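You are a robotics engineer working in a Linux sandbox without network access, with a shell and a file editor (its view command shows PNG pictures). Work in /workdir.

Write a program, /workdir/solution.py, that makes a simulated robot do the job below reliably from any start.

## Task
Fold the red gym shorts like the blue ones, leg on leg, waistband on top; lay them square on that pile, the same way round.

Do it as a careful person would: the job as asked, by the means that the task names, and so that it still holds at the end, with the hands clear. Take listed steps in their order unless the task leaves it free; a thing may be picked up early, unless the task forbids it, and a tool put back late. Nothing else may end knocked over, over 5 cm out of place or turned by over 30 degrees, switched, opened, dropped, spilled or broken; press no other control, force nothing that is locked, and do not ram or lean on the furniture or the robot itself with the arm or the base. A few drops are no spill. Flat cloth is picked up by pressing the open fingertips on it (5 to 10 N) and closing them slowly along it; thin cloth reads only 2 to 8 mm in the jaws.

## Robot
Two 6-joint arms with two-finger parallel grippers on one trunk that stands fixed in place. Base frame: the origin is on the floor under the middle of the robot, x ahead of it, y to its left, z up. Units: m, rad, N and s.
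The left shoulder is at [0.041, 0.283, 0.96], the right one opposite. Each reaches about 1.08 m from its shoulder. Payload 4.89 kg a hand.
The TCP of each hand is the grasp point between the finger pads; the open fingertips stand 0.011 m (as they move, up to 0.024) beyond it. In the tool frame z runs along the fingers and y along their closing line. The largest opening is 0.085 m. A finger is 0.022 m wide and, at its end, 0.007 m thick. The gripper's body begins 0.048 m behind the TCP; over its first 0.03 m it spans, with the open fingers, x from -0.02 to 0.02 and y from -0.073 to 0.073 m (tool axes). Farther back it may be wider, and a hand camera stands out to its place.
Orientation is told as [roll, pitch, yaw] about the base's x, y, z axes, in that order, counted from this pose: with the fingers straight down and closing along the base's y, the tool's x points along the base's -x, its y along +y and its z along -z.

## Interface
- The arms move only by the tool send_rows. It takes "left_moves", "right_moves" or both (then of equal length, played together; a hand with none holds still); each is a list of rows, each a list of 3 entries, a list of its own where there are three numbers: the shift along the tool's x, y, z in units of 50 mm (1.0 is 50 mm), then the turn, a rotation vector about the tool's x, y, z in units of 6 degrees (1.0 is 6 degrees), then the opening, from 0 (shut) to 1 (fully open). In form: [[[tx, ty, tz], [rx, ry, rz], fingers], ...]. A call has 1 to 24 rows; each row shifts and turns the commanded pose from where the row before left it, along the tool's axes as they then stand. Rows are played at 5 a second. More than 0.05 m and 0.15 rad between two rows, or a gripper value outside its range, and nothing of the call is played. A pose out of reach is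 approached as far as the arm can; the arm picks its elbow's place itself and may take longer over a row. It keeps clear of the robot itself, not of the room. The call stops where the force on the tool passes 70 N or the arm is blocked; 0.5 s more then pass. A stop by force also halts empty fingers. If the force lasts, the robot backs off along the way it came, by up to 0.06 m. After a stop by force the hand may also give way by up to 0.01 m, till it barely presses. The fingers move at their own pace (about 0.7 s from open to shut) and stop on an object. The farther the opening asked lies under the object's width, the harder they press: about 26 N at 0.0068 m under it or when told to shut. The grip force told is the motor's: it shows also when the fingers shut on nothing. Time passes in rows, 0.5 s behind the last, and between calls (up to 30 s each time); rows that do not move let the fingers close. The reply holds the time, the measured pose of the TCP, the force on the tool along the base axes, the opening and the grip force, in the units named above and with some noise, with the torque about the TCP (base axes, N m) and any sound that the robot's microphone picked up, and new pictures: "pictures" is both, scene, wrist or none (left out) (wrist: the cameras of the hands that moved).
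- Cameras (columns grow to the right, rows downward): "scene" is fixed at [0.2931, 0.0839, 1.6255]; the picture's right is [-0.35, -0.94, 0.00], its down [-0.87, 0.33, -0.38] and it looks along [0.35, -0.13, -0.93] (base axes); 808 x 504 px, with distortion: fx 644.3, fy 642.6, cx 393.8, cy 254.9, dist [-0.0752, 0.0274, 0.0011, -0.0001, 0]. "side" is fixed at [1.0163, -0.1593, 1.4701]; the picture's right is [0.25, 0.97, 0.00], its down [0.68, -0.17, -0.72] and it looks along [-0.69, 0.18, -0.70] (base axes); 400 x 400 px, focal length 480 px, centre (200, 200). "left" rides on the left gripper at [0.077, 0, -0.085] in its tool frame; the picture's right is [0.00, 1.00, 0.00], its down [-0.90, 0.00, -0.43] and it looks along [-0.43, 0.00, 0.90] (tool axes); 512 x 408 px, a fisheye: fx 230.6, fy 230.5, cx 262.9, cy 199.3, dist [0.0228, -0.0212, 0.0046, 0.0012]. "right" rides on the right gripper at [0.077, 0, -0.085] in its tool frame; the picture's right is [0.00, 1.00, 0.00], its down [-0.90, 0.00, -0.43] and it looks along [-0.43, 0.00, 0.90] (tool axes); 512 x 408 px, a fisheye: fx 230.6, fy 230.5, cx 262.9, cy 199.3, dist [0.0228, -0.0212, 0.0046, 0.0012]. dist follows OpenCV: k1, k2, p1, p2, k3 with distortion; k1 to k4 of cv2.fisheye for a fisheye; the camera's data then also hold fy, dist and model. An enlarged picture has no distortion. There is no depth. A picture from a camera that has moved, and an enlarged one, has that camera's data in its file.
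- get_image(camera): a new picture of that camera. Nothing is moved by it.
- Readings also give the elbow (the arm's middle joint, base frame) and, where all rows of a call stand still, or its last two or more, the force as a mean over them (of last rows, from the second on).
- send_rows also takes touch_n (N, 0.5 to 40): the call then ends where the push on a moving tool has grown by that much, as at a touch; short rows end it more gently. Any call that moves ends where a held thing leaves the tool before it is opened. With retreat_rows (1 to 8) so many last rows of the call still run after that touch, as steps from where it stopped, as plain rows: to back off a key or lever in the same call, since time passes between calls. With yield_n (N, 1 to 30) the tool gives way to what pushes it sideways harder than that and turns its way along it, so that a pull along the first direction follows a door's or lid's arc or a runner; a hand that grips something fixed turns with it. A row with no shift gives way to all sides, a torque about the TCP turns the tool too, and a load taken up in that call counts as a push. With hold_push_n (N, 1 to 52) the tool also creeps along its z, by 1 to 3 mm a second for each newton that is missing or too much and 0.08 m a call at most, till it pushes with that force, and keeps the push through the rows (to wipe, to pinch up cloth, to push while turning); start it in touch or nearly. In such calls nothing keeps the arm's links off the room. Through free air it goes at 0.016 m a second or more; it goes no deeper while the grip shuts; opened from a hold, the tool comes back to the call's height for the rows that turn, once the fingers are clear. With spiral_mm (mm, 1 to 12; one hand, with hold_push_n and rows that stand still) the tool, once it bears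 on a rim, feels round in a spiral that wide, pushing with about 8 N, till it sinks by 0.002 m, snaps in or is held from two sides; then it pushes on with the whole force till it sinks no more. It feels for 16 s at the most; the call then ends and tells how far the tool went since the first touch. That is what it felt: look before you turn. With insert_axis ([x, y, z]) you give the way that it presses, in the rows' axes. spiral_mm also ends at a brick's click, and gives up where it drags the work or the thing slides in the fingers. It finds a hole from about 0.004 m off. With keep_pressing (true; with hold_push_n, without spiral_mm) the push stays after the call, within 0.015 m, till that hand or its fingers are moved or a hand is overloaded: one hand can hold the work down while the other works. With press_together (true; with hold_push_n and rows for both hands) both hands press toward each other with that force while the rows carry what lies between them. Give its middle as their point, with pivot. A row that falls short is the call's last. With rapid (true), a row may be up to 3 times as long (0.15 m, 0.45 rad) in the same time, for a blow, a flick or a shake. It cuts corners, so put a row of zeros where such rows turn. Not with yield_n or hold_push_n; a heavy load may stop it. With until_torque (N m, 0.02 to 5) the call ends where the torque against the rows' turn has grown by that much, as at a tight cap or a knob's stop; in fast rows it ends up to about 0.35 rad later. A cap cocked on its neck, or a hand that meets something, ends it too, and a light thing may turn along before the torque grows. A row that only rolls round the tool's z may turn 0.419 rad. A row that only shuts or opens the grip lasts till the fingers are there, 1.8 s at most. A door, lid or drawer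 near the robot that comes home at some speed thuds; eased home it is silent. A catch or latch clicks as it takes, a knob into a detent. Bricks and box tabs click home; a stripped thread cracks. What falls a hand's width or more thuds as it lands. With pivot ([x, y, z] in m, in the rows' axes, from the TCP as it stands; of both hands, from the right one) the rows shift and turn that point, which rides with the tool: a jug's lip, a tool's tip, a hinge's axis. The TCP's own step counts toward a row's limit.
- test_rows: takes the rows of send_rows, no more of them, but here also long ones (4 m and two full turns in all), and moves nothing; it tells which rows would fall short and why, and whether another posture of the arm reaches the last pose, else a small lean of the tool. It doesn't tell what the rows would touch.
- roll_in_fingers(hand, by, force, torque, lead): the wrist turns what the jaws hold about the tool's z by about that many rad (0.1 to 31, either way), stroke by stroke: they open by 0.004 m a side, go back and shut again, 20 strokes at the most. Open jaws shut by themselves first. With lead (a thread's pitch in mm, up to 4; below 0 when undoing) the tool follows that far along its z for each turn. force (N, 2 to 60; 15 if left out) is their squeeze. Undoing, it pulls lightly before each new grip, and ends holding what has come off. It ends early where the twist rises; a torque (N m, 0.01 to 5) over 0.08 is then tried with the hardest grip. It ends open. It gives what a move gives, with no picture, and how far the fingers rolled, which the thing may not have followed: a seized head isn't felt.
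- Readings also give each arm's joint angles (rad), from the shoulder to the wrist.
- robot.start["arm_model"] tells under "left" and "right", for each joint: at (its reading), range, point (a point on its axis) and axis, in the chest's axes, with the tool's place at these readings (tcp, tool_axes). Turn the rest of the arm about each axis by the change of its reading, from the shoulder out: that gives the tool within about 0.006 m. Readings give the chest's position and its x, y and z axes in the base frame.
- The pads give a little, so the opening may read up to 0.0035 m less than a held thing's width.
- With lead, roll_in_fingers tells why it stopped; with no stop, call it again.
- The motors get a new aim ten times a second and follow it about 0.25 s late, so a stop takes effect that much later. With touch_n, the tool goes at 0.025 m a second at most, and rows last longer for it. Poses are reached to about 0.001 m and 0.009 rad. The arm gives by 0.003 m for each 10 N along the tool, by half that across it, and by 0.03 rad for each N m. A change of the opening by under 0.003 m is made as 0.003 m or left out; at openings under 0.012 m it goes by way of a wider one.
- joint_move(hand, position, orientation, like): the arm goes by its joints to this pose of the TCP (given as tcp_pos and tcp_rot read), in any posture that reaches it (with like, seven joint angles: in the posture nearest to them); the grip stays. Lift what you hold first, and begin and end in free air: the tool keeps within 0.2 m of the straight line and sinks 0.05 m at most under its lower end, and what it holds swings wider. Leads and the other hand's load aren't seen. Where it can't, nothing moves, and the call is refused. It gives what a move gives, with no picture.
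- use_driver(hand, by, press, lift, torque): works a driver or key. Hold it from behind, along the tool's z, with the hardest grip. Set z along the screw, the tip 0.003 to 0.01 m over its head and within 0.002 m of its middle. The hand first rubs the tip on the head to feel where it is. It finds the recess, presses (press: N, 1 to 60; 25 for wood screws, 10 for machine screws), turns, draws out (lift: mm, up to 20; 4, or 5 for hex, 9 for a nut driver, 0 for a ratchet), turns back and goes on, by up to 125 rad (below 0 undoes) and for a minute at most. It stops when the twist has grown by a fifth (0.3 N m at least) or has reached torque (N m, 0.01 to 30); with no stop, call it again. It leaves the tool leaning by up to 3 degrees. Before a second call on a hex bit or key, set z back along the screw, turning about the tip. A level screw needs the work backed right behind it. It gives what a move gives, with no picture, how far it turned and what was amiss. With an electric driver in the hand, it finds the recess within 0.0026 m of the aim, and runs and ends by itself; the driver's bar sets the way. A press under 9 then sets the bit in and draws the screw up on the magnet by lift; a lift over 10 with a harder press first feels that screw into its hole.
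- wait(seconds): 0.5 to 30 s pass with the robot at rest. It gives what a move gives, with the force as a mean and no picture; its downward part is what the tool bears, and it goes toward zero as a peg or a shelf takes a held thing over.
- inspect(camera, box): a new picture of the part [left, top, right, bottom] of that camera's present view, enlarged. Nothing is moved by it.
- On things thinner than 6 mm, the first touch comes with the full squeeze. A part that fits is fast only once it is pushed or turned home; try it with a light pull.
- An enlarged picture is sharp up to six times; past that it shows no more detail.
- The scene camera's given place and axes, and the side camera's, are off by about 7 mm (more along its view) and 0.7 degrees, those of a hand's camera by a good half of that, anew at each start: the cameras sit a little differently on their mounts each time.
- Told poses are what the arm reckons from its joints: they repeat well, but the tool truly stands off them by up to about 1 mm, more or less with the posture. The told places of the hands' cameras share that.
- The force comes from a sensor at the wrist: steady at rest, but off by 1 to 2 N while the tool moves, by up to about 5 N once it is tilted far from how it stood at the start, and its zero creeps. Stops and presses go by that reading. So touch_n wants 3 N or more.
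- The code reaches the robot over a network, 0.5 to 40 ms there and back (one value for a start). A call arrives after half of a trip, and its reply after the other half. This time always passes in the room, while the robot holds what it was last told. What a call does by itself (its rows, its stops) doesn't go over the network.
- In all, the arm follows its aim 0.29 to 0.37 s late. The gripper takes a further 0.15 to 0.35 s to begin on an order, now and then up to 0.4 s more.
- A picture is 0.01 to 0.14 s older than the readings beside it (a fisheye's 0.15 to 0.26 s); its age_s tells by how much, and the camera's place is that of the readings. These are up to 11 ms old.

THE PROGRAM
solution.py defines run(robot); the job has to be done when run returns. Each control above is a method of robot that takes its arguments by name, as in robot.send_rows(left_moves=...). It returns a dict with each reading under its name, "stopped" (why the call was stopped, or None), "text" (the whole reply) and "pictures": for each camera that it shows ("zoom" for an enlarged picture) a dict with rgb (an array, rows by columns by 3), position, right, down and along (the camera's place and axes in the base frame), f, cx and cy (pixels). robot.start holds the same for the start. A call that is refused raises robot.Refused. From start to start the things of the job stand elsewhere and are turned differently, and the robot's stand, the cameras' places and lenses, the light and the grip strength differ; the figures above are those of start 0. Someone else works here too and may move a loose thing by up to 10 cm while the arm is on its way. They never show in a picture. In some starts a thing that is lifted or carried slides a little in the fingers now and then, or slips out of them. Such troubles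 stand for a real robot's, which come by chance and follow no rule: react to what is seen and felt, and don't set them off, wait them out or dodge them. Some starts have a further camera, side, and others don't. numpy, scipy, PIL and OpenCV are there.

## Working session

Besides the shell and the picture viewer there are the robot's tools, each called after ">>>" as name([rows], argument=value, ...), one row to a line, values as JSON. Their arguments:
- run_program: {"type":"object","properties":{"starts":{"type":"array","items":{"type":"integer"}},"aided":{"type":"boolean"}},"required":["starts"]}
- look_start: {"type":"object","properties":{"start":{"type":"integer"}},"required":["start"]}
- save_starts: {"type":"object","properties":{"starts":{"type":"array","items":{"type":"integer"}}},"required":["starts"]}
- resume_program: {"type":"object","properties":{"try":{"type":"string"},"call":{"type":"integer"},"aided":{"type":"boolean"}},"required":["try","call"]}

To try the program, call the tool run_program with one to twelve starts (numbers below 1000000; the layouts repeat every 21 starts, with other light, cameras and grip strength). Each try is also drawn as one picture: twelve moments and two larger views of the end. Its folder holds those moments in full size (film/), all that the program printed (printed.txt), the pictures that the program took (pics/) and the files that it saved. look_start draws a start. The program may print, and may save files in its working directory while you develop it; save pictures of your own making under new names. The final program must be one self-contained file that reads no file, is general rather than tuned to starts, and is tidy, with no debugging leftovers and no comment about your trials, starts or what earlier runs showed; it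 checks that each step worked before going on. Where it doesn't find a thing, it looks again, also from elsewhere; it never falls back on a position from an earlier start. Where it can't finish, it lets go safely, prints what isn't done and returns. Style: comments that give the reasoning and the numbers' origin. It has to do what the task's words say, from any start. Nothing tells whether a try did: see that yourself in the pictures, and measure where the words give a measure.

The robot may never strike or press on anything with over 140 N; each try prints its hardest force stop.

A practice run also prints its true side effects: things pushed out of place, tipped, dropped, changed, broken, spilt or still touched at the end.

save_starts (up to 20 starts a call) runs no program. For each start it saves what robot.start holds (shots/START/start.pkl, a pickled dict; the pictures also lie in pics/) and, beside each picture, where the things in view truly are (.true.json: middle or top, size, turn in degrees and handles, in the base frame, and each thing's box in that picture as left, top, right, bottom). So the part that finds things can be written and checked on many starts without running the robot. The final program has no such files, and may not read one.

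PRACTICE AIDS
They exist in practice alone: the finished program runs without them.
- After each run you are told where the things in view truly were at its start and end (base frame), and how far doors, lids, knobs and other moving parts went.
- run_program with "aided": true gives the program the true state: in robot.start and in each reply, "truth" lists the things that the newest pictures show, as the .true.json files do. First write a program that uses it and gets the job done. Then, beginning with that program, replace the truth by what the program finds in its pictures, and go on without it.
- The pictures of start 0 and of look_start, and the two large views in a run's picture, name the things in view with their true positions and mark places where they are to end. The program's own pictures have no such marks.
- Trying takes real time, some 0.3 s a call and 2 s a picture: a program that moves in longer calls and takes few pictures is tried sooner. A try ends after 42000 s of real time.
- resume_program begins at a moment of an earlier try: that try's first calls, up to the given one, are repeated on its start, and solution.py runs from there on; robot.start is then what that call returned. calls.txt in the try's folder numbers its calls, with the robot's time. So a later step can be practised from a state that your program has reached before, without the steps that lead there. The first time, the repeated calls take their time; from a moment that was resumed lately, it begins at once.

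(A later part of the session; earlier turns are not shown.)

```bash
cd /workdir && cat src/0_head.py src/d_run.py && cat src/b2_pattern.py
```

```text
"""Folds the red gym shorts like the blue ones and lays them square on that pile.

1. The hands' cameras find the table, the pile and the crumpled shorts; a touch gives the table's height.
2. The shorts are opened out by their own weight: hung by far corners, then by the hems, then by the waist.
3. One side seam is carried over onto the other: leg on leg.
4. Lifted by the ends of the cross fold, they double up in the air and are laid on the pile, waistband on top.

The cloth is looked at after every step, and a step that did not work is done again. Where the tray
cramps the work, or one hand cannot reach it, it is slid along the table and afterwards slid back.
Lengths are in m, angles in rad and forces in N.
"""



def run(robot):
    job = Job(robot)
    try:
        job.do()
    except (Failed, Setback) as trouble:
        print(f"Not done: the red shorts do not lie folded on the pile, as {trouble}.")
    finally:
        job.tidy_up()


# ---------------------------------------------------------------- the shorts' cut

# Measured on the flat shorts. In their own frame the middle of the waist is the origin and the legs run along -x.
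WAIST, HEM, LENGTH, RISE = 0.188, 0.298, 0.462, 0.283  # half widths; lengths to the hems and to the crotch
BAND = 0.04  # the waistband's stitch line runs this far from the edge, a hem's only 0.025 m
FLAP, HIP = 0.265, 0.27  # on the blue shorts: from the waist to the cross fold, and the width there
HALF = np.array([(0, 0), (0, WAIST), (-BAND, 0.192), (-0.09, 0.22), (-0.16, 0.248), (-FLAP, HIP), (-LENGTH, HEM),
                 (-LENGTH, 0.056), (-0.305, 0.018), (-RISE, 0)])
OPEN = np.vstack([HALF, HALF[-2:0:-1] * [1, -1]])
FOLDED = np.array([(0, 0), (0, WAIST), (-BAND, 0.192), (LENGTH - 2 * FLAP, 0.208), (LENGTH - 2 * FLAP, HEM),
                   (-FLAP, HIP), (-FLAP, 0)])


class Fit:
    """A shape laid over a patch as well as it goes: its place and how far the outlines differ."""

    def __init__(self, patch, shape, guess=None):
        self.patch, self.shape = patch, shape
        self.grid = Grid((-0.25, 0), 0.6, 0.003)
        mask = self.grid.filled(shape)
        self.depth, rim, seen = self.grid.depth(mask), resampled(shape, 0.012), patch.outline[::3]

        def gaps(place):
            return np.r_[patch.inside(placed(rim, place)), self.grid.sample(self.depth, unplaced(seen, place))]

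        guesses = [guess]
        if guess is None:
            middle = self.grid.points()[mask].mean(0)
            guesses = [np.r_[patch.middle - placed(middle, (0, 0, turn)), turn] for turn in np.arange(24) * np.pi / 12]
            guesses = sorted(guesses, key=lambda place: np.abs(gaps(place)).mean())[:6]
        best = min((least_squares(gaps, place, loss="soft_l1", f_scale=0.004, x_scale=(1, 1, 4), max_nfev=25)
                    for place in guesses), key=lambda result: result.cost)
        self.place, self.mean, self.worst = best.x, np.abs(best.fun).mean(), np.abs(best.fun).max()
        self.cover = patch.area / (mask.sum() * self.grid.cell ** 2)

    def at(self, points):
        return placed(points, self.place)

    def way(self, direction):
        return placed(unit(direction), (0, 0, self.place[2]))

    def creased(self):
        """The share of the patch that lies in creases, between the stitch lines of waistband and hems."""
        x = unplaced(self.patch.creases(), self.place)[:, 0]
        return ((0.04 - LENGTH < x) & (x < -BAND - 0.03)).sum() / len(self.patch.points)

    def corner(self, point, outward):
        """The patch's own corner near that corner of the shape."""
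        outline = self.patch.outline
        distance = norm(outline - self.at(point))
        near = outline[distance < distance.min() + 0.05]
        return near[np.argmax(near @ self.way(outward))]

    def edge(self, point, outward):
        """Where the patch's own edge crosses the line through that point of the shape."""
        line = self.at(point) + np.arange(-0.06, 0.06, 0.001)[:, None] * self.way(outward)
        return line[np.argmin(np.abs(self.patch.inside(line)))]


def trailing_waist(patch, place):
    """The waist's corners in shorts that were laid down by two points (moving along the place's x),
    if these were the legs: then the crotch makes a notch in the edge between them. Else None."""
    own = unplaced(patch.outline, place)
    across = np.arange(own[:, 1].min(), own[:, 1].max(), 0.01)
    held = np.array([own[np.abs(own[:, 1] - y) < 0.01, 0].max() for y in across])
    notch = np.minimum(np.maximum.accumulate(held), np.maximum.accumulate(held[::-1])[::-1]) - held
    corners = [np.argmax(own @ (-1, 0.6 * side)) for side in (1, -1)]
    slope, width = np.abs(own[corners[0]] - own[corners[1]])
    # The notch is 0.03 to 0.08 m deep. The waist may hang in pleats, at less than half its width.
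    if notch[np.abs(across) < 0.1].max(initial=0) > 0.022 and 0.13 < width < 2 * WAIST + 0.03 and slope < 0.45 * width:
        return patch.outline[corners]
    return None
```

```bash
cd /workdir && sed -n 278,410p src/c_open.py
```

```text
                           for hand, corner in corners.items()})
                for opening, turn in ((PINCH_OPENING, 0.0), (0.06, 0.0), (0.06, np.pi / 2))]

    def carry(self, *stops, **options):
        """Move the hands that hold the cloth through these stops, and make sure they still hold it."""
        self.state, ways = "heap", {hand: [stop[hand] for stop in stops] for hand in stops[0]}
        if self.bench.clash(ways):
            P = self.body.trace(ways); print("CLASH", [x.name for x in __import__("traceback").extract_stack()[-4:]], *[p[::6].round(2) for p in P.values()], len(P) == 2 and self.body.gap(**P)[::6].round(3))  # DEV
            raise Setback("the arms are in each other's way")
        self.body.move(ways, **options)
        if not all(self.body.holds(hand) for hand in ways):
            raise Setback("the cloth slipped out of the fingers")
        if "touch_n" not in options and not self.bench.arrived(stops[-1]):
            raise Setback("the hands did not get to their goal")

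    @staticmethod
    def abreast(place, side, span, x):
        return {hand: placed((x, side * SIDE[hand] * span / 2), place) for hand in HANDS}

    def over(self, points, height, lean=(0.0, 0.0)):
        """Both hands' poses over these points, turned as the line between them turns."""
        now = {hand: self.body.pose(hand) for hand in HANDS}
        turn = skew_of(points) - skew_of(now)
        return {hand: pose_at(points[hand], self.bench.top + height, now[hand][3] + turn, lean) for hand in HANDS}

    def wrist_turns(self, start, end):
        """How far each wrist rolls while the hands carry the cloth from one pair of points to the other."""
        turn = skew_of(end) - skew_of(start)
        return {hand: turn + arm.swivel(start[hand]) - arm.swivel(end[hand]) for hand, arm in self.body.arm.items()}

    def span(self):
        return norm(self.body.pose("left")[:3] - self.body.pose("right")[:3])

    def hang(self, end, height):
        """Lift the cloth and bring the hands over these points. The line between them turns on the
        way without going slack."""
        now, stops = {hand: self.body.pose(hand)[:2] for hand in HANDS}, []
        for share in np.linspace(0, 1, 7):
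            middle = (1 - share) * sum(now.values()) / 2 + share * sum(end.values()) / 2
            skew = (1 - share) * skew_of(now) + share * skew_of(end)
            half = norm(end["left"] - end["right"]) / 2 * along(np.pi / 2 + skew)
            stops.append(self.over({hand: middle + SIDE[hand] * half for hand in HANDS}, height))
        self.carry(*stops, settle=2)

    # ---- opening the shorts out

    def spread(self, place, side, widest, shape):
        """Hang the cloth between both hands, pull it taut, swing it out and lay it on the table."""
        start, height = SWING_END + SWING, 0.07 - shape[:, 0].min()
        self.hang(self.abreast(place, side, self.span(), start), height)
        # 5 N is twice the shorts' weight: enough to straighten the edge between the hands.
        self.carry(self.over(self.abreast(place, side, max(widest, self.span()), start), height), touch_n=5)
        print("span", self.span().round(3))  # DEV
        swing = ((start - 0.03, height), (SWING_END, height), (SWING_END, height - 0.06), (-0.125, 0.09))
        draw = ((-0.06, 0.035), (-0.02, 0.013))  # slowly, or the cloth slides on and wrinkles when the hands stop
        span = 0.98 * self.span()
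        for way, speed in ((swing, SWING_SPEED), (draw, 0.15)):
            self.carry(*(self.over(self.abreast(place, side, span, x), z) for x, z in way), speed=speed)
        self.bench.let_go(HANDS)
        self.look(placed(shape, place))
        self.place = place

    def loose_corners(self, hand):
        """The cloth's corners that this hand can pinch, sharpest first."""
        corners = [point for point, _ in self.cloth.corners(widest=3.1)
                   if self.pinchable(point + 0.032 * self.cloth.inward(point)) and self.bench.spare(hand, point) > -0.02]
        if not corners:
            raise Setback("no corner of the shorts is within reach")
        return np.array(corners)

    def way_up(self, hand, spot):
        """Clears the way for one hand and returns it: up first, so that nothing is dragged, then over that spot."""
        bench, start, rest = self.bench, self.body.pose(hand), {OTHER[hand]: self.bench.rest(OTHER[hand])}
        if not bench.arrived(rest):
            bench.travel(rest)
        return [pose_at(start, max(start[2], bench.top + 0.4), start[3]), pose_at(spot, bench.top + HANG, start[3])]

    def trail(self, holder, taker):
        """Hang the cloth from one hand and draw it out on the table, so that the corner that hung
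        lowest lies bare at the far end; the taker pinches that corner."""
        bench, (length, low) = self.bench, (0.55, 0.09) if taker == holder else (0.46, 0.3)
        place, yaw = self.planner.trail(holder, taker, length), self.body.pose(holder)[3]
        self.carry(*({holder: pose} for pose in self.way_up(holder, placed((SWING, 0), place))), settle=2)
        self.carry(*({holder: pose_at(placed((x, 0), place), bench.top + height, yaw)}
                     for x, height in ((0, HANG), (0, HANG - 0.06), (length, low))), speed=SWING_SPEED)
        if taker == holder:
            bench.let_go([holder])
        view = bench.view(placed([(0, 0), (0.2, 0)], place), 0.14)
        tip = Patch(view, view.red())
        if tip.area < 0.005:
            raise Setback("the shorts' loose end is not to be seen")
        self.cloth = tip
        corners = self.loose_corners(taker)
        self.take(self.corner_tries({taker: corners[np.argmin(unplaced(corners, place)[:, 0])]}))

    def put_down(self):
        """Lower whatever is held onto the free table and let it go."""
        bench, holders = self.bench, self.holders()
        if not holders:
            return
        spots = {hand: self.planner.trail(hand, hand, 0.0)[:2] for hand in holders}
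        hand, spot = max(spots.items(), key=lambda choice: bench.room(choice[1]))
        bench.let_go([OTHER[hand]])
        way = self.way_up(hand, spot)
        self.body.move({hand: way}, settle=4)
        self.body.move({hand: [raised(way[-1], HOVER - HANG)]})
        bench.let_go([hand])
        self.look(spot, 0.35)

    def shake_out(self):
        """Whatever point the shorts hang from, a corner hangs lowest. Taking the lowest point twice
        gives two far corners, between which the shorts fall open."""
        if len(self.holders()) == 2 or self.setbacks > 1:
            self.put_down()
        if self.holders():
            hand = self.holders()[0]
            self.bench.let_go([OTHER[hand]])
        else:
            cramped = abs(self.bench.pushed - self.aside) > 0.03
            if cramped and self.setbacks < 2 and self.planner.way_is_free(self.cloth, self.aside):
                self.move_tray(self.aside)
            hand = self.bench.nearest_hand(self.cloth.middle)
            corners = self.loose_corners(hand)
            self.take(self.corner_tries({hand: corners[self.setbacks % len(corners)]}))
            self.trail(hand, hand)
        self.trail(hand, OTHER[hand])
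        self.spread(*self.planner.by_corners()[:2], 0.66, UPSIDE_DOWN)
        self.state = "spread"

    def spread_by_corners(self, one, other):
        hands, room = self.bench.share(one, other)
        if room < -0.01:
            return self.shake_out()
```

```bash
cd /workdir && cat src/b_bench.py
```

```text
# ---------------------------------------------------------------- table, eyes and fingers

PINCH_OPENING = 0.04  # gathers a pleat 20 mm high, about half the length of a finger pad
HOVER = 0.14  # fingertips this far over the table clear the crumpled shorts (0.11 m high)
PILE_HEIGHT = 0.036  # the tray's floor and two folded shorts
ON_PILE = PILE_HEIGHT + 0.012  # where the outline of a third pair shows
TRAY = np.array([0.16, 0.175])  # half sizes: its rim stands out by 26 mm round the pile


class Bench:
    """Knows the table and the pile on it; looks at the cloth, pinches it, slides it and lets it go."""

    def __init__(self, robot):
        self.robot, self.body = robot, Body(robot)
        self.arm = self.body.arm
        self.lens = {hand: self._in_tool_frame(hand, robot.start["pictures"][hand]) for hand in HANDS}
        self.mount_error = {hand: np.zeros(3) for hand in HANDS}
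        self.map = Grid((0.8, 0.0), (0.65, 1.4), 0.008)  # all that the arms can reach
        self.top = 0.0  # the table's height, once it is found
        self.table = None  # on the map: how far inside the table's edge
        self.pile = None  # the place of the top blue shorts
        self.pile_seen = False  # from near
        self.side = None  # the sign of y on which they have their side seam
        self.pushed = 0.0  # how far the robot has pushed the tray along that y

    def _in_tool_frame(self, hand, camera):
        axes = self.body.axes(hand)
        lens = dict(camera, **{axis: camera[axis] @ axes for axis in ("right", "down", "along")})
        lens["position"] = (camera["position"] - self.body.reading[hand + "_tcp_pos"]) @ axes
        return lens

    def picture(self, hand):
        camera = self.robot.get_image(camera=hand)["pictures"][hand]
        position = camera["position"] + self.body.axes(hand) @ self.mount_error[hand]
        return dict(camera, position=position, shut=self.body.holds(hand))

    # ---- room

    def on_table(self, points):
        return self.map.sample(self.table, points)

    def tray_middle(self, pushed):
        return placed((-FLAP / 2, self.side * HEM / 2 + pushed - self.pushed), self.pile)

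    def off_tray(self, points, pushed=None):
        """How far outside the tray the points lie, as it stands or once it is pushed that far."""
        middle = self.tray_middle(self.pushed if pushed is None else pushed)
        beyond = np.abs(unplaced(points, np.r_[middle, self.pile[2]])) - TRAY
        return norm(np.maximum(beyond, 0)) + np.minimum(beyond.max(-1), 0)

    def room(self, points, pushed=None):
        """How far inside the free part of the table the points lie."""
        return np.minimum(self.on_table(points), self.off_tray(points, pushed))

    def spare(self, hand, points, height=0.0, slant=0.45):
        """Room for a hand over these points: within its reach and 0.33 m clear of the trunk's axis."""
        return np.minimum(self.arm[hand].spare(points, self.top + height, slant), points[..., 0] - 0.33)

    def duet(self, left, right, height=0.0, slant=0.45, roughly=False):
        """Room for both hands over these points at once: reach to spare and, unless roughly, air
        between the arms when the wrists lean a little, apart or toward their shoulders."""
        spots, across = {"left": left, "right": right}, unit(left - right)
        reach = np.minimum(*(self.spare(hand, spots[hand], height, slant) for hand in HANDS))
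        if roughly:
            return reach
        poses = {}
        for hand, arm in self.arm.items():
            upright = np.c_[spots[hand], np.tile((self.top + height, -SIDE[hand]), (len(left), 1))]
            leans = (-0.25 * SIDE[hand] * across, 0.35 * along(arm.heading(upright)))
            poses[hand] = arm.reaching(np.vstack([np.c_[upright, lean] for lean in leans]))
        return np.minimum(reach, 2 * self.body.gap(**poses).reshape(2, -1).max(0) - AIR)

    def share(self, one, other):
        """Which hands take two points, and with how much room."""
        pairs = np.array([one, other]), np.array([other, one])
        rooms = self.duet(*pairs, slant=0.7)
        crossed = np.abs(skew_of(dict(zip(HANDS, pairs)))) > 2.3
        best = np.argmax(rooms - crossed)
        return (HANDS, HANDS[::-1])[best], rooms[best]

    def nearest_hand(self, point):
        return min(HANDS, key=lambda hand: norm(point - self.arm[hand].foot[:2]))

    # ---- moving about

    def rest(self, hand):
        return pose_at((0.42, 0.58 * SIDE[hand]), self.arm[hand].foot[2] + 0.2, 0.0)

    def resting(self):
        """The rest poses of the hands that hold nothing."""
        return {hand: self.rest(hand) for hand in HANDS if not self.body.holds(hand)}

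    def clash(self, ways):
        """Whether on these ways the arms would come too near to each other, or a slanted hand's
        knuckles or camera to the table."""
        paths = self.body.trace(ways)
        if min(self.arm[hand].balls(path[1:])[:, -3:, 2].min() for hand, path in paths.items()) < self.top + 0.027:
            return True
        left, right = (paths[hand][::2] if hand in ways else self.body.pose(hand)[None] for hand in HANDS)
        gaps = self.body.gap(left, right)
        return gaps.min() < min(AIR / 2, gaps[0] - 0.005)

    def travel(self, goals, settle=0):
        """Bring empty hands to their goals, by way of their rest if they are in each other's way.
        Tells whether they got there."""
        ways = {hand: [goal] for hand, goal in goals.items()}
        if self.clash(ways):
            aside = {hand: [pose] for hand, pose in self.resting().items()}
            if self.clash({**aside, **ways}):
                self.body.move(aside, speed=0.45)
            else:
                ways = {**aside, **ways}
            if self.clash(ways):
                return False
        self.body.move(ways, speed=0.45, settle=settle)
        return self.arrived(goals)

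    def arrived(self, goals):
        return all(norm(self.body.pose(hand)[:3] - goal[:3]) < 0.025 for hand, goal in goals.items())

    # ---- looking

    def viewpoint(self, points, hands):
        """The hand and pose that see all these points of the table from the nearest and steepest."""
        middle = (points.min(0) + points.max(0)) / 2
        spots = np.c_[points, np.full(len(points), self.top)]
        best = (np.inf, None, None)
        for hand in hands:
            heading = self.arm[hand].heading(middle)
            back, ahead, height, turn, slant = (a.reshape(-1, 1) for a in np.meshgrid(
                (0, 0.08, 0.16, 0.26, 0.45), (-0.04, 0.02, 0.08), np.arange(0.26, 0.7, 0.06),
                np.linspace(-1.5, 1.5, 7), (0, 0.2, 0.4)))
            yaw = heading + turn
            xy = middle - back * along(heading) + ahead * along(yaw[:, 0])
            poses = np.hstack([xy, self.top + height, yaw, slant * along(heading)])
            poses = poses[(self.arm[hand].slack(poses) > 0) & (poses[:, 0] > 0.35)]
            if not len(poses):
                continue
            axes = tool_axes(poses)
            tcp = poses[:, :3] - TIP * axes[:, :, 2]
            clear = project(self.lens[hand], (spots - tcp[:, None]) @ axes)[2]
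            eye = tcp + axes @ self.lens[hand]["position"] - [*middle, self.top]
            now = self.body.pose(hand)
            cost = 20 * (1 - clear.mean(1)) + eye[:, 2] + norm(eye[:, :2]) / eye[:, 2]
            cost += 0.1 * norm(poses[:, :3] - now[:3]) + 0.02 * np.abs(poses[:, 3] - now[3])
            other = self.body.pose(OTHER[hand]) if self.body.holds(OTHER[hand]) else self.rest(OTHER[hand])
            cost += 200 * np.maximum(AIR + 0.03 - self.body.gap(**{hand: poses, OTHER[hand]: other}), 0)
            if cost.min() < best[0]:
                best = (cost.min(), hand, poses[np.argmin(cost)])
        return best[1:]

    def view(self, points, margin, height=0.004):
        """A top view, by an empty hand's camera, of these points and a margin round them."""
        ring = (np.reshape(points, (-1, 1, 2)) + margin * along(np.arange(8) * np.pi / 4)).reshape(-1, 2)
        ring = resampled(cv2.convexHull(ring.astype(np.float32))[:, 0].astype(float), 0.05)
        empty = self.resting()
        hand, pose = self.viewpoint(ring, empty)
        if hand is None:
            raise Setback("no hand's camera can get to that part of the table")
        self.body.opening.update(dict.fromkeys(empty, FULL_OPENING))
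        # Two still rows and the call's own 0.5 s cover the arm's lag (0.37 s) and the picture's age (0.26 s).
        self.travel({**empty, hand: pose}, settle=2)
        grid = Grid((ring.min(0) + ring.max(0)) / 2, np.ptp(ring, axis=0) / 2 + 0.15, 0.002)
        return TopView(self.picture(hand), grid, self.top + height)

    def find(self, colour, points, margin=0.05, height=0.004):
        """The patch of that colour expected round these points; looks again until it is seen whole."""
        for _ in range(4):
            view = self.view(points, margin, height)
            patch = Patch(view, colour(view) & (self.on_table(view.grid.points()) > -0.06))
            if patch.area > 0.015 and patch.whole:
                break
            points, margin = (patch.outline, 0.1) if patch.area > 0.015 else (points, margin + 0.2)
        if patch.area < 0.015:  # a third of what the shorts cover in a tight heap
            raise Failed(f"the {colour.__name__} shorts are not to be seen on the table")
        return patch

    def calibrate(self, hand, target):
        """Find how far a hand's camera is off. It looks at the shorts twice from one spot, turned half
        round: its error turns with it, whatever the shape of what it sees."""
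        arm, grid = self.arm[hand], Grid(target, 0.35, 0.002)
        eye = target + min(arm.spare(target, self.top + 0.36, 0.0) - 0.08, 0) * along(arm.heading(target))
        self.body.opening[hand] = FULL_OPENING
        for _ in range(3):
            views, turns = [], []
            for yaw in arm.heading(eye) + np.array([-0.5, 0.5]) * np.pi:
                pose = pose_at(eye + self.lens[hand]["position"][0] * along(yaw), self.top + 0.36, yaw)
                if not self.travel({**self.resting(), hand: pose}, settle=2):
                    return
                views.append(TopView(self.picture(hand), grid, self.top + 0.02))
                turns.append(self.body.axes(hand)[:2, :2])
            both = grid.depth(views[0].clear & views[1].clear)
            first, second = (Patch(view, view.red()) for view in views)
            rim = first.outline[grid.sample(both, first.outline) > 0.03] if min(first.area, second.area) > 0.005 else []
            if len(rim) < 60:
                return
            fit = least_squares(lambda shift: second.inside(rim + shift), (0.001, 0.001), loss="soft_l1", f_scale=0.002)
            print("calibrate", hand, fit.x, np.abs(fit.fun).mean(), len(rim))  # DEV
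            self.mount_error[hand][:2] += np.linalg.solve(turns[0] - turns[1], fit.x)
            if norm(fit.x) < 0.004:  # repeated until the two views agree, in case the shorts were moved meanwhile
                return

    def survey(self):
        """Find the table, its height, the pile and the red shorts; returns the shorts' patch."""
        for ahead, aside, slant in ((0.56, 0.3, 0.2), (0.75, 0.35, 0.4), (0.5, 0.6, 0.1)):
            height = self.arm["left"].foot[2] + 0.35  # as high as upright fingers get
            self.body.move({hand: [pose_at((ahead, aside * SIDE[hand]), height, 0.0, (slant, 0.0))]
                            for hand in HANDS}, speed=0.45, settle=2)
            cameras = [self.picture(hand) for hand in HANDS]
            views = [TopView(camera, self.map, height - 0.55) for camera in cameras]
            heaps = [Patch(view, view.red()) for view in views]
            if min(heap.area for heap in heaps) > 0.015:
                break
        else:
            raise Failed("the red shorts are not to be seen")
        # The two sight lines to the heap cross a little above the table; a touch then gives its height.
        rays = [np.r_[heap.middle, view.height] - view.eye for heap, view in zip(heaps, views)]
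        lengths = np.linalg.lstsq(np.stack([rays[0], -rays[1]], 1), views[1].eye - views[0].eye, rcond=None)[0]
        self.top = (views[0].eye + lengths[0] * rays[0])[2] - 0.02
        self.feel_table(self.chart(cameras))
        return self.chart(cameras)

    def chart(self, cameras):
        """Map the table top and the pile on it; returns the red patch."""
        views = [TopView(camera, self.map, self.top) for camera in cameras]
        seen = views[0].clear | views[1].clear

        def agreed(masks):
            """What both cameras put at the same place lies at the table's height."""
            return seen & np.all([mask | ~view.clear for mask, view in zip(masks, views)], 0)

        heap = Patch(views[0], agreed([view.red() for view in views]))
        tops = []
        for view in views:
            beside = view.clear & ~view.red() & (heap.depth < -0.02) & (heap.depth > -0.1)
            hue, light = view.yellowness(), view.rgb[..., 0]
            wood = (hue > 0.6 * np.median(hue[beside])) & (light > 0.6 * np.median(light[beside]))
            tops.append(wood | view.red())
        wood = Patch(views[0], ndimage.binary_opening(agreed(tops), iterations=3))
        self.table = self.map.depth(self.map.filled(cv2.convexHull(wood.outline.astype(np.float32))[:, 0]))
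        pile = Patch(views[0], agreed([view.blue() for view in views]) & (self.table > -0.1))
        if pile.area < 0.015:
            pile = self.find(TopView.blue, wood.outline)
        self.fit_pile(pile)
        return heap

    def fit_pile(self, patch):
        fits = {side: Fit(patch, FOLDED * [1, side]) for side in (1, -1)}
        self.side = min(fits, key=lambda side: fits[side].mean)
        self.pile = fits[self.side].place
        print("pile", self.side, self.pile.round(3), [round(f.mean, 4) for f in fits.values()])  # DEV

    def look_at_pile(self):
        """Measure the pile's place anew, unless the red shorts hide part of it."""
        patch = self.find(TopView.blue, placed(FOLDED * [1, self.side], self.pile), 0.06, PILE_HEIGHT)
        if not self.pile_seen or (patch.view.red() & (patch.depth > -0.008)).sum() < 30:
            self.fit_pile(patch)
            self.pile_seen = True

    def feel_table(self, heap):
        hand, points = self.nearest_hand(heap.middle), self.map.points()
        clearance = np.minimum.reduce([self.room(points), -heap.depth, self.spare(hand, points, slant=0.0) + 0.05])
        spot = points.reshape(-1, 2)[np.argmax(np.minimum(clearance, 0.12) - 0.05 * norm(points - heap.middle))]
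        yaw = self.arm[hand].heading(spot)
        self.body.opening[hand] = PINCH_OPENING
        self.travel({hand: pose_at(spot, self.top + HOVER, yaw)})
        self.body.move({hand: [pose_at(spot, self.top + 0.04, yaw)]})
        if not self.body.move({hand: [pose_at(spot, self.top - 0.07, yaw)]}, touch_n=5):
            raise Failed("the table is not where it was seen")
        self.top = self.body.pose(hand)[2] + shorter(PINCH_OPENING)
        self.lift([hand])

    # ---- touching

    def push_plan(self, start, end):
        """The hand, its opening and its poses (before the rim, at the end, drawn back) that slide the
        tray's middle from start to end. Both open fingertips push, so that it goes straight; where the
        hand has to tilt so that one would miss the 12 mm rim, they are shut and the camera is turned up."""
        way, rim = unit(end - start), unit(left_of(end - start))
        points = start + (np.r_[-0.035, norm(end - start) - [0, 0.02]] - TRAY[1] - 0.011)[:, None] * way  # half a finger
        hand = max(HANDS, key=lambda hand: self.spare(hand, points).min())
        arm, short = self.arm[hand], -self.spare(hand, points, slant=0.0).min()
        nearer = np.clip(short, 0, 0.02) * np.sign(rim @ (arm.foot[:2] - start)) * rim
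        yaw = self.body.wound(hand, points[0], angle_of(way), np.pi)
        poses = np.array([pose_at(point + nearer, self.top + 0.004 - shorter(FULL_OPENING), yaw) for point in points])
        for _ in range(8):  # a slant about the closing line adds reach and keeps the fingertips level
            outward = np.sign((poses[:, :2] - arm.foot[:2]) @ way)[:, None] * way
            poses += (arm.slack(poses) < 0)[:, None] * np.c_[np.tile((0, 0, 0.0005, 0), (3, 1)), 0.05 * outward]
        if arm.slack(poses).min() > -0.012:
            return hand, FULL_OPENING, poses
        yaw = self.body.wound(hand, points[0], arm.heading(points[0]) + np.pi)
        return hand, 0.0, arm.reaching([pose_at(point, self.top + 0.009, yaw) for point in points])

    def can_push(self, start, end):
        """Pushed at one point, the tray swerves more and more, so that will do only for a short way."""
        _, opening, poses = self.push_plan(start, end)
        return opening > 0 or (norm(end - start) < 0.11 and norm(poses[:, 4:]).max() < 0.8)

    def push_tray(self, pushed):
        """Slide the tray sideways until it is that far from where it stood."""
        body, start, end = self.body, self.tray_middle(self.pushed), self.tray_middle(pushed)
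        hand, opening, (first, last, clear) = self.push_plan(start, end)
        body.opening[hand] = opening
        stopped = (not self.travel({hand: raised(first, HOVER)})
                   or body.move({hand: [raised(first, PILE_HEIGHT + 0.01)]})
                   or body.move({hand: [first]}, touch_n=12))
        if not stopped:
            stopped = body.move({hand: [last, clear]}, speed=0.12)
            self.pile, self.pushed = self.pile + np.r_[end - start, 0], pushed
        self.lift([hand])
        if stopped:
            raise Setback("the tray could not be pushed")

    def stance(self, points, closing, turn=None):
        """Poses with both fingertips on the table at these points, closing as nearly along these
        angles as reach and the other arm allow. The tips stay level only if a hand slants about its
        closing line. Each wrist keeps room to roll by its turn afterwards."""
        body, choices, costs = self.body, {}, {}
        for hand, point in points.items():
            skew, slant = (a.ravel() for a in np.meshgrid(np.linspace(-1.5, 1.5, 31), np.linspace(-0.6, 0.8, 29)))
            lead = turn[hand] / 2 if turn else 0.0
            yaw = body.wound(hand, point, closing[hand] + np.pi / 2 + skew + lead, np.pi) - lead
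            z = self.top + 0.011 * np.abs(np.sin(slant))  # a slanted finger stands on its edge
            choices[hand] = np.c_[np.tile(point, (len(z), 1)), z, yaw, slant[:, None] * along(yaw)]
            costs[hand] = 2 * skew ** 2 + slant ** 2 + 1e5 * lack(self.arm[hand].slack(choices[hand]), 0.005)
            costs[hand] += np.abs(yaw - self.arm[hand].swivel(point)) > 2.8
        poses = {hand: body.pose(hand) for hand in HANDS if body.holds(hand)}
        for weight in (0, 30, 100, 300, 1000, 10000):  # rising, so that both hands give way alike
            for hand in points:
                cost = costs[hand]
                if weight and len(poses) == 2 and body.gap(**poses) < AIR:
                    cost = cost + weight * lack(body.gap(**{**poses, hand: choices[hand]}), AIR + 0.005)
                    poses[hand] = choices[hand][np.argmin(cost)]
                poses.setdefault(hand, choices[hand][np.argmin(cost)])
        return {hand: poses[hand] for hand in points}

    def pinch(self, poses, opening, force=7, layers=1, pace=0.01):
        """Press the open fingertips on the cloth and shut them by that much a row. A hand that got
        fewer than so many layers (of 1.3 mm at the least) lets go again. Tells whether all hold it."""
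        body = self.body
        body.opening.update(dict.fromkeys(poses, opening))
        if not self.travel({**self.resting(), **{hand: raised(pose, HOVER) for hand, pose in poses.items()}}):
            return False
        by_tray = [hand for hand, pose in poses.items() if self.off_tray(pose[:2]) < opening / 2 + 0.01]
        down = {hand: [raised(pose, PILE_HEIGHT + 0.02 if hand in by_tray else 0.008)] for hand, pose in poses.items()}
        if not body.move(down, speed=0.18):
            for hand in by_tray:
                body.move({hand: [poses[hand]]}, touch_n=4)
            body.grip(poses, *[opening] * 3, *np.arange(opening, 0.015, -pace), 0.0, hold_push_n=force)
        missed = [hand for hand in poses if not body.holds(hand) or body.width(hand) < 0.0013 * layers]
        if missed:
            self.let_go(missed)
        return not missed

    def rub(self, paths, force):
        """Draw both hands' fingertips over the table along these poses, pressing with that force. The
        fingers stay apart, lest they catch the cloth. Tells whether the arms could do it."""
        body = self.body
        paths = body.parted(**{hand: raised(np.array(path), 0.008) for hand, path in paths.items()})
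        body.opening.update(dict.fromkeys(HANDS, 0.025))
        if not self.travel({hand: raised(path[0], HOVER) for hand, path in paths.items()}) or self.clash(paths):
            return False
        stopped = (body.move({hand: path[:1] for hand, path in paths.items()}, speed=0.18)
                   or body.move({hand: path[1:] for hand, path in paths.items()}, speed=0.11, pause=3, hold_push_n=force))
        self.lift(HANDS)
        return not stopped

    def lift(self, hands):
        """Raise empty hands clear of the cloth: first along their fingers, which would else turn up
        what still lies on them. Leaving the cloth may end the call, so there is a second go."""
        for _ in range(2):
            ways = {}
            for hand in hands:
                pose = self.body.pose(hand)
                pose[:3] -= 0.05 * finger_axis(1.2 * pose[4:])
                ways[hand] = [pose, raised(pose, max(self.top + HOVER - pose[2], 0.005))]
            if not self.body.move(ways):
                return

    def let_go(self, hands, opening=PINCH_OPENING):
        self.body.grip(hands, opening)
        self.lift(hands)
```

```bash
cd /workdir && cat src/a_base.py
```

```text
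from collections import Counter
from functools import cached_property

import cv2
import numpy as np
from scipy import ndimage
from scipy.optimize import least_squares, minimize
from scipy.spatial import cKDTree
from scipy.spatial.transform import Rotation

HANDS = ("left", "right")
OTHER = {"left": "right", "right": "left"}
SIDE = {"left": 1.0, "right": -1.0}
FINGERS_DOWN = np.diag([-1.0, 1.0, -1.0])  # the tool's axes at roll = pitch = yaw = 0
FULL_OPENING = 0.085
TIP = 0.024  # the shut fingertips stand this far beyond the TCP
AIR = 0.045  # kept between the two arms


class Failed(Exception):
    """The job cannot be finished; the text says what is left undone."""


class Setback(Exception):
    """A step did not work: look again and go on from what is seen."""


# ---------------------------------------------------------------- plane geometry

def unit(v):
    v = np.asarray(v, float)
    return v / np.maximum(np.linalg.norm(v, axis=-1, keepdims=True), 1e-9)


def norm(v):
    return np.linalg.norm(v, axis=-1)


def along(angle):
    return np.stack([np.cos(angle), np.sin(angle)], -1)


def angle_of(v):
    return np.arctan2(v[..., 1], v[..., 0])


def left_of(v):
    return np.stack([-v[..., 1], v[..., 0]], -1)


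def wrap(angle, period=2 * np.pi):
    return (angle + period / 2) % period - period / 2


def placed(points, place):
    """Points of a shape (n, 2) put at one or many places (..., 3: x, y, turn)."""
    points, place = np.asarray(points, float), np.asarray(place, float)
    if points.ndim > 1:
        place = place[..., None, :]
    ex = along(place[..., 2])
    return place[..., :2] + points[..., :1] * ex + points[..., 1:] * left_of(ex)


def unplaced(points, place):
    ex = along(place[2])
    return (np.asarray(points) - place[:2]) @ np.stack([ex, left_of(ex)], -1)


def lack(have, want):
    """A cost that grows with the square of what is missing."""
    return np.maximum(want - have, 0) ** 2


def resampled(polygon, step):
    """Evenly spaced points round a closed polygon."""
    ring = np.vstack([polygon, polygon[:1]])
    run = np.r_[0, np.cumsum(norm(np.diff(ring, axis=0)))]
    at = np.linspace(0, run[-1], max(int(run[-1] / step), 3), endpoint=False)
    return np.stack([np.interp(at, run, ring[:, k]) for k in (0, 1)], -1)


# ---------------------------------------------------------------- pictures

def project(camera, points):
    """Pixels of base-frame points in a hand's fisheye, and whether each is in clear view."""
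    ray = points - camera["position"]
    x, y, z = (ray @ camera[axis] for axis in ("right", "down", "along"))
    radius = np.hypot(x, y) + 1e-12
    angle = np.arctan2(radius, z)
    k, a2 = camera["dist"], angle ** 2
    scale = angle * (1 + a2 * (k[0] + a2 * (k[1] + a2 * (k[2] + a2 * k[3])))) / radius
    u, v = x * scale * camera["f"] + camera["cx"], y * scale * camera["fy"] + camera["cy"]
    rows, columns = camera["rgb"].shape[:2]
    clear = (angle < 1.08) & (u > 1) & (u < columns - 2) & (v > 1) & (v < rows - 2)  # the lens is black past 1.08 rad
    if camera.get("shut"):
        # The shut fingertips enter the picture at y/z = 0.1, and their links fall away to both sides.
        return u, v, clear & (y < np.maximum(0.08 * z, 0.55 * np.abs(x)))
    # The open ones enter at y/z = 0.18 and x/z = +-0.33; between them the view is free down to the palm, at y/z = 0.7.
    return u, v, clear & ((y < 0.13 * z) | ((np.abs(x) < 0.26 * z) & (y < 0.55 * z)))


class Grid:
    """Square cells on a level plane; cell [i, j] lies at corner + (i, j) * cell."""

    def __init__(self, middle, half_size, cell):
        half_size = np.broadcast_to(half_size, 2)
        self.corner, self.cell = np.asarray(middle) - half_size, cell
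        self.shape = tuple(np.round(2 * half_size / cell).astype(int))

    def points(self):
        return self.corner + np.moveaxis(np.indices(self.shape), 0, -1) * self.cell

    def sample(self, values, points):
        index = np.moveaxis((np.asarray(points) - self.corner) / self.cell, -1, 0)
        found = ndimage.map_coordinates(values, index.reshape(2, -1), float, order=1, mode="nearest")
        return found.reshape(index.shape[1:])

    def filled(self, polygon):
        mask = np.zeros(self.shape, np.uint8)
        corners = np.round((polygon - self.corner)[:, ::-1] / self.cell * 16).astype(np.int32)
        return cv2.fillPoly(mask, [corners], 1, shift=4) > 0

    def depth(self, mask):
        """Distance from the mask's edge, positive inside."""
        inside, outside = (cv2.distanceTransform(m.astype(np.uint8), cv2.DIST_L2, 5) for m in (mask, ~mask))
        return np.where(mask, inside - 0.5, 0.5 - outside) * self.cell


class TopView:
    """A picture redrawn as seen from straight above, true to scale at one height."""

    def __init__(self, camera, grid, height):
        self.grid, self.eye, self.height = grid, camera["position"], height
        u, v, self.clear = project(camera, np.dstack([grid.points(), np.full(grid.shape, height)]))
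        smooth = cv2.GaussianBlur(camera["rgb"].astype(np.float32), (0, 0), 0.7)
        self.rgb = cv2.remap(smooth, u.astype(np.float32), v.astype(np.float32), cv2.INTER_LINEAR)

    def red(self):
        # (R - 2G + B) / R is about 0.5 on red cloth and 0 or less on wood and grey, in any light.
        r, g, b = np.moveaxis(self.rgb, -1, 0)
        return self.clear & (r - 2 * g + b > 0.2 * r + 3) & (r > 1.25 * b)

    def blue(self):
        # Navy has green nearer to red than to blue, unlike the arms' pale blue caps or teal paint.
        r, g, b = np.moveaxis(self.rgb, -1, 0)
        return self.clear & (b - r > 0.17 * b + 3) & (b - g > 0.9 * (g - r)) & (b - g > 0.12 * b)

    def yellowness(self):
        r, g, b = np.moveaxis(self.rgb, -1, 0)
        return (np.minimum(r, g) - b) / (g + 10)

    def red_rim(self):
        """The points at which the red cloth is seen to end."""
        red = ndimage.binary_closing(ndimage.binary_opening(self.red()))
        return self.grid.points()[red & ~ndimage.binary_erosion(red) & ndimage.binary_erosion(self.clear, iterations=3)]

    def overhang(self, point, outward):
        """How far beyond this point the red cloth ends, or None if that edge is not in view."""
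        steps = np.arange(-0.06, 0.07, 0.001)
        strip = point + steps[:, None, None] * outward + np.linspace(-0.015, 0.015, 5)[:, None] * left_of(outward)
        seen = self.grid.sample(self.clear, strip).min(1) > 0.99
        red = self.grid.sample(self.red(), strip[seen]).mean(1)
        if len(red) < 20 or red[0] < 0.9 or red[-1] > 0.1:
            return None
        return steps[seen][0] + 0.001 * red.sum()


class Patch:
    """The largest connected piece of a mask in a top view."""

    def __init__(self, view, mask):
        self.view, self.grid = view, view.grid
        labels, count = ndimage.label(ndimage.binary_opening(mask))
        self.area = 0.0
        if count == 0:
            return
        self.mask = ndimage.binary_fill_holes(labels == 1 + np.argmax(np.bincount(labels.ravel())[1:]))
        self.points = self.grid.points()[self.mask]
        self.area = len(self.points) * self.grid.cell ** 2
        self.middle = self.points.mean(0)
        self.depth = self.grid.depth(self.mask)
        rim = cv2.findContours(self.mask.astype(np.uint8), cv2.RETR_EXTERNAL, cv2.CHAIN_APPROX_NONE)[0][0]
        rim = ndimage.gaussian_filter1d(rim[:, 0, ::-1] * self.grid.cell, 1.0, axis=0, mode="wrap")
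        self.outline = resampled(self.grid.corner + rim, 0.004)
        hidden = ~ndimage.binary_erosion(view.clear, iterations=2)
        self.whole = not (hidden & self.mask).any()

    def inside(self, points):
        return self.grid.sample(self.depth, points)

    def inward(self, point, radius=0.04):
        """The way from a point of the outline into the patch."""
        return unit(self.points[norm(self.points - point) < radius].mean(0) - point)

    def creases(self):
        """The cells, away from the edge, that are 4 % lighter or darker than the cloth 0.01 m round them.
        The arms' shadows are too soft for that, and the picture's grain is too fine."""
        light, cloth = np.log(self.view.rgb[..., 0] + 10), (self.depth > 0.006).astype(float)
        total, weight = (ndimage.gaussian_filter(values, 0.01 / self.grid.cell) for values in (light * cloth, cloth))
        contrast = ndimage.gaussian_filter(light, 1.0) - total / np.maximum(weight, 1e-3)
        return self.grid.points()[(np.abs(contrast) > 0.04) & (self.depth > 0.02)]

    def corners(self, arm=0.035, widest=2.3):
        """Jutting corners as (point, angle between the outline's two sides), sharpest first."""
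        k = int(arm / 0.004)
        before, after = (np.roll(self.outline, s, 0) - self.outline for s in (k, -k))
        angle = (angle_of(before) - angle_of(after)) % (2 * np.pi)
        sharpest = (angle == ndimage.minimum_filter1d(angle, k + 1, mode="wrap")) & (angle < widest)
        return sorted(zip(self.outline[sharpest], angle[sharpest]), key=lambda corner: corner[1])


# ---------------------------------------------------------------- arms

def pose_at(xy, z, yaw, lean=(0.0, 0.0)):
    """A pose is x, y, z of the shut fingertips, a yaw and a lean (the level way that the fingers
    slant, as long as the slant's angle)."""
    return np.array([xy[0], xy[1], z, yaw, lean[0], lean[1]], float)


def raised(pose, by):
    return pose + [0, 0, by, 0, 0, 0]


def shorter(opening):
    """How much shorter open fingers are than shut ones: they swing on links of 0.057 m."""
    return 0.057 - np.sqrt(0.057 ** 2 - (opening / 2 - 0.006) ** 2)


def skew_of(pair):
    """How far the line between the hands' points is turned from side by side."""
    return wrap(angle_of(pair["left"] - pair["right"]) - np.pi / 2)


def finger_axis(lean):
    angle = norm(lean)[..., None]
    return np.concatenate([np.sinc(angle / np.pi) * lean, -np.cos(angle)], -1)


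def tool_axes(pose):
    slant = np.stack([pose[..., 5], -pose[..., 4], 0 * pose[..., 4]], -1)
    spin = pose[..., 3:4] * [0, 0, 1.0]
    return (Rotation.from_rotvec(slant) * Rotation.from_rotvec(spin)).as_matrix() @ FINGERS_DOWN


class Arm:
    """Reach and shape of one arm, elbow up, from the link sizes in the robot's own model."""

    # From the fingertips, in the tool's axes: flange, palm, fingers, both knuckles and the camera.
    HAND = np.array([(0, 0, -0.19), (0, 0, -0.12), (0, 0, -0.02), (0, 0.04, -0.085), (0, -0.04, -0.085),
                     (0.077, 0, -0.115)])
    RADII = np.array([0.085] * 4 + [0.05] * 8 + [0.045, 0.045, 0.025, 0.03, 0.03, 0.03])

    def __init__(self, hand, start):
        model = start["arm_model"][hand]
        point, across = np.array(model["point"]), np.array(model["axis"][1])
        flat = point - np.outer(point @ across, across)
        self.foot = point[0] + start["chest position"]
        self.upper, self.fore = norm(flat[3] - flat[1]), norm(flat[4] - flat[3])
        self.offset = (point[0] - point[5]) @ across
        self.knuckle, to_tcp = np.abs(np.array(model["axis"][5:]) @ (model["tcp"] - point[5]))
        self.hand = to_tcp + TIP
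        self.span = self.upper + self.fore - 0.008  # short of a straight elbow, where the joints race
        self.folded = 0.18  # any nearer, and the wrist meets the shoulder's housing

    def heading(self, xy):
        return angle_of(np.asarray(xy)[..., :2] - self.foot[:2])

    def swivel(self, xy):
        """The way the arm's plane runs with the wrist over xy; the wrist's roll is counted from it."""
        distance = np.maximum(norm(np.asarray(xy)[..., :2] - self.foot[:2]), abs(self.offset))
        return self.heading(xy) + np.arcsin(self.offset / distance)

    def _wrist(self, pose):
        fingers = finger_axis(pose[..., 4:])
        centre = pose[..., :3] - self.hand * fingers
        turn = self.swivel(centre)
        across = np.stack([-np.sin(turn), np.cos(turn), 0 * turn], -1)
        inner = centre - self.knuckle * unit(np.cross(fingers, across))
        return inner + self.offset * across, inner, centre

    def _stretch(self, pose):
        return norm(self._wrist(pose)[0] - self.foot)

    def slack(self, pose):
        """Reach to spare in a pose, outward or inward."""
        stretch = self._stretch(pose)
        return np.minimum(self.span - stretch, stretch - self.folded)

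    def spare(self, xy, z, slant):
        """Level reach to spare at many points, with the fingers slanting outward by that angle."""
        rise = z + self.hand * np.cos(slant) - self.knuckle * np.sin(slant) - self.foot[2]
        out = np.sqrt(self.span ** 2 - rise ** 2) + self.hand * np.sin(slant) + self.knuckle * np.cos(slant)
        return np.hypot(out, self.offset) - norm(xy - self.foot[:2])

    def reaching(self, poses):
        """The poses with the fingers slanted just as far as it takes to reach them, and with the
        wrist's roll kept within its range of 3.05 rad."""
        poses = np.array(poses, float)
        out = along(self.heading(poses))
        for _ in range(40):
            stretch = self._stretch(poses)
            short = (norm(poses[:, 4:]) < 1.1) * (stretch - np.clip(stretch, self.folded, self.span))
            if np.abs(short).max() < 0.0005:
                break
            poses[:, 4:] += np.clip(short / self.hand, -0.1, 0.1)[:, None] * out
        swivel = self.swivel(poses)
        poses[:, 3] = np.clip(poses[:, 3], swivel - 2.85, swivel + 2.85)
        return poses

    def balls(self, pose):
        """Centres of balls (of RADII) that cover the upper arm, the forearm, the wrist, the hand and its camera."""
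        wrist, inner, centre = self._wrist(pose)
        span = np.minimum(norm(wrist - self.foot), self.upper + self.fore - 1e-4)[..., None]
        line = unit(wrist - self.foot)
        ahead = (self.upper ** 2 - self.fore ** 2 + span ** 2) / (2 * span)
        up = unit([0, 0, 1.0] - line * line[..., 2:])
        elbow = self.foot + ahead * line + np.sqrt(np.maximum(self.upper ** 2 - ahead ** 2, 0)) * up
        hand = pose[..., None, :3] + self.HAND @ np.swapaxes(tool_axes(pose), -1, -2)
        aside = (inner - wrist)[..., None, :]  # the upper arm is set off from the arm's plane as far as the wrist is
        upper = np.linspace(self.foot, elbow, 5, axis=-2)[..., 1:, :] + aside
        return np.concatenate([upper, np.linspace(elbow, wrist, 6, axis=-2), np.stack([inner, centre], -2), hand], -2)


class Body:
    """Moves the two hands through poses in the base frame and keeps the latest readings."""

    def __init__(self, robot):
        self.robot, self.reading = robot, robot.start
        self.arm = {hand: Arm(hand, robot.start) for hand in HANDS}
        self.opening = {hand: FULL_OPENING for hand in HANDS}

    def axes(self, hand):
        return Rotation.from_euler("xyz", self.reading[hand + "_tcp_rot"]).as_matrix() @ FINGERS_DOWN

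    def pose(self, hand):
        axes = self.axes(hand)
        position = self.reading[hand + "_tcp_pos"] + TIP * axes[:, 2]
        pose = pose_at(position, position[2], 0.0, unit(axes[:2, 2]) * np.arccos(min(-axes[2, 2], 1.0)))
        spin = FINGERS_DOWN @ tool_axes(pose).T @ axes @ FINGERS_DOWN
        pose[3] = self.wound(hand, position, angle_of(spin[:2, 0]))
        return pose

    def wound(self, hand, xy, yaw, period=2 * np.pi):
        """That yaw as the wrist reaches it; with a period of pi, the nearer of the jaws' two ways."""
        swivel = self.arm[hand].swivel(xy)
        return swivel + wrap(yaw - swivel, period)

    def width(self, hand):
        return self.reading[hand + "_grip_width"]

    def holds(self, hand):
        """One layer of the cloth reads 1.7 mm in the shut jaws, and empty jaws read 0."""
        return self.opening[hand] == 0 and self.width(hand) > 0.0007

    def gap(self, left, right):
        """The air between the two arms."""
        return self._gaps(self.arm["left"].balls(left), self.arm["right"].balls(right)).min((-1, -2))

    @staticmethod
    def _gaps(a, b):
        squares = (a ** 2).sum(-1)[..., :, None] + (b ** 2).sum(-1)[..., None, :] - 2 * a @ np.swapaxes(b, -1, -2)
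        return np.sqrt(np.abs(squares)) - Arm.RADII - Arm.RADII[:, None]

    def parted(self, left, right):
        """Two series of poses with the hands slanted as little and as smoothly as gives them reach
        and air, and keeps their knuckles and cameras higher than their fingertips."""
        arms = [self.arm[hand] for hand in HANDS]
        poses = np.array([arm.reaching(path) for arm, path in zip(arms, (left, right))])
        nudges = 1e-5 * np.eye(5, 4, -1).reshape(5, 2, 1, 2)

        def cost(flat):
            more = flat.reshape(2, -1, 2)
            tried = (poses + np.pad(more + nudges, [(0, 0)] * 3 + [(4, 0)])).swapaxes(0, 1).reshape(2, -1, 6)
            balls = [arm.balls(path) for arm, path in zip(arms, tried)]
            amiss = lack(self._gaps(*balls), AIR).sum((1, 2))
            for arm, path, ball in zip(arms, tried, balls):
                amiss += 5 * lack(arm.slack(path), 0) + lack(ball[:, -3:, 2] - path[:, 2:3], 0.02).sum(1)
            each = 2000 * amiss.reshape(5, -1) + ((more + nudges) ** 2).sum((1, 3))
            steps = np.diff(more, axis=1, prepend=more[:, :1], append=more[:, -1:])
            slope = ((each[1:] - each[0]) / 1e-5).reshape(2, 2, -1).swapaxes(1, 2) - 20 * np.diff(steps, axis=1)
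            return each[0].sum() + 10 * (steps ** 2).sum(), slope.ravel()

        if self.gap(*poses).min() < AIR:
            more = minimize(cost, np.zeros(poses[..., 4:].size), jac=True, method="L-BFGS-B", options={"maxiter": 60}).x
            poses[..., 4:] += more.reshape(2, -1, 2)
        return {hand: arm.reaching(path) for hand, arm, path in zip(HANDS, arms, poses)}

    def send(self, rows, **options):
        try:
            self.reading = self.robot.send_rows(**{hand + "_moves": r for hand, r in rows.items()}, **options)
        except self.robot.Refused as refusal:
            raise Setback(f"a move was refused ({refusal})") from refusal
        return self.reading["stopped"]

    def grip(self, hands, *openings, **options):
        """Set the fingers to these openings, a row for each."""
        rows = [[[0.0] * 3, [0.0] * 3, float(opening / FULL_OPENING)] for opening in openings]
        self.opening.update(dict.fromkeys(hands, openings[-1]))
        self.send(dict.fromkeys(hands, rows), **options)

    def trace(self, ways):
        """Close-set, reachable poses from where the hands are through their waypoints."""
        paths = {}
        for hand, way in ways.items():
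            stops = np.vstack([self.pose(hand), way])
            legs = [np.linspace(a, b, max(40 // len(way), 10), endpoint=False) for a, b in zip(stops, stops[1:])]
            paths[hand] = self.arm[hand].reaching(np.vstack(legs + [stops[-1:]])[1:])
        if len(paths) == 2:
            paths = self.parted(**paths)
        return {hand: np.vstack([self.pose(hand), path]) for hand, path in paths.items()}

    def move(self, ways, speed=0.22, pause=0, settle=0, **options):
        """Take the hands together through their waypoints at about that speed (m/s), easing in and
        out, with so many still rows before and after. Returns why the move was stopped, or None."""
        rapid = speed > 0.24  # plain rows: 0.05 m and 0.15 rad each, five a second
        paths = self.trace(ways)
        effort = 1e-6
        for path in paths.values():
            step = np.diff(path, axis=0)
            effort = np.maximum(effort, norm(step[:, :3]) / (speed / 5))
            effort = np.maximum(effort, (np.abs(step[:, 3]) + norm(step[:, 4:])) / (0.3 if rapid else 0.135))
        run = np.r_[0, np.cumsum(effort)]
        shares = np.r_[0.5, np.ones(max(int(np.ceil(run[-1] - 1.3)), 0)), 0.6, 0.2]
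        at = np.cumsum(shares) / shares.sum() * run[-1]
        if rapid:
            options["rapid"] = True
        at = np.r_[np.zeros(1 + pause), at, np.full(settle, at[-1])]
        return self.play({hand: np.stack([np.interp(at, run, column) for column in path.T], -1)
                          for hand, path in paths.items()}, **options)

    def play(self, paths, **options):
        """One row from each pose to the next. Returns why the move was stopped, or None."""
        rows = {}
        for hand, poses in paths.items():
            axes = tool_axes(poses)
            back = axes[:-1].transpose(0, 2, 1)
            shifts = (back @ np.diff(poses[:, :3] - TIP * axes[:, :, 2], axis=0)[..., None])[..., 0] / 0.05
            turns = Rotation.from_matrix(back @ axes[1:]).as_rotvec(degrees=True) / 6
            fingers = self.opening[hand] / FULL_OPENING
            rows[hand] = [[s.tolist(), t.tolist(), fingers] for s, t in zip(shifts.round(6), turns.round(6))]
        for first in range(0, len(shifts), 24):
            stopped = self.send({hand: r[first:first + 24] for hand, r in rows.items()}, **options)
            if stopped:
                return stopped
        return None
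```

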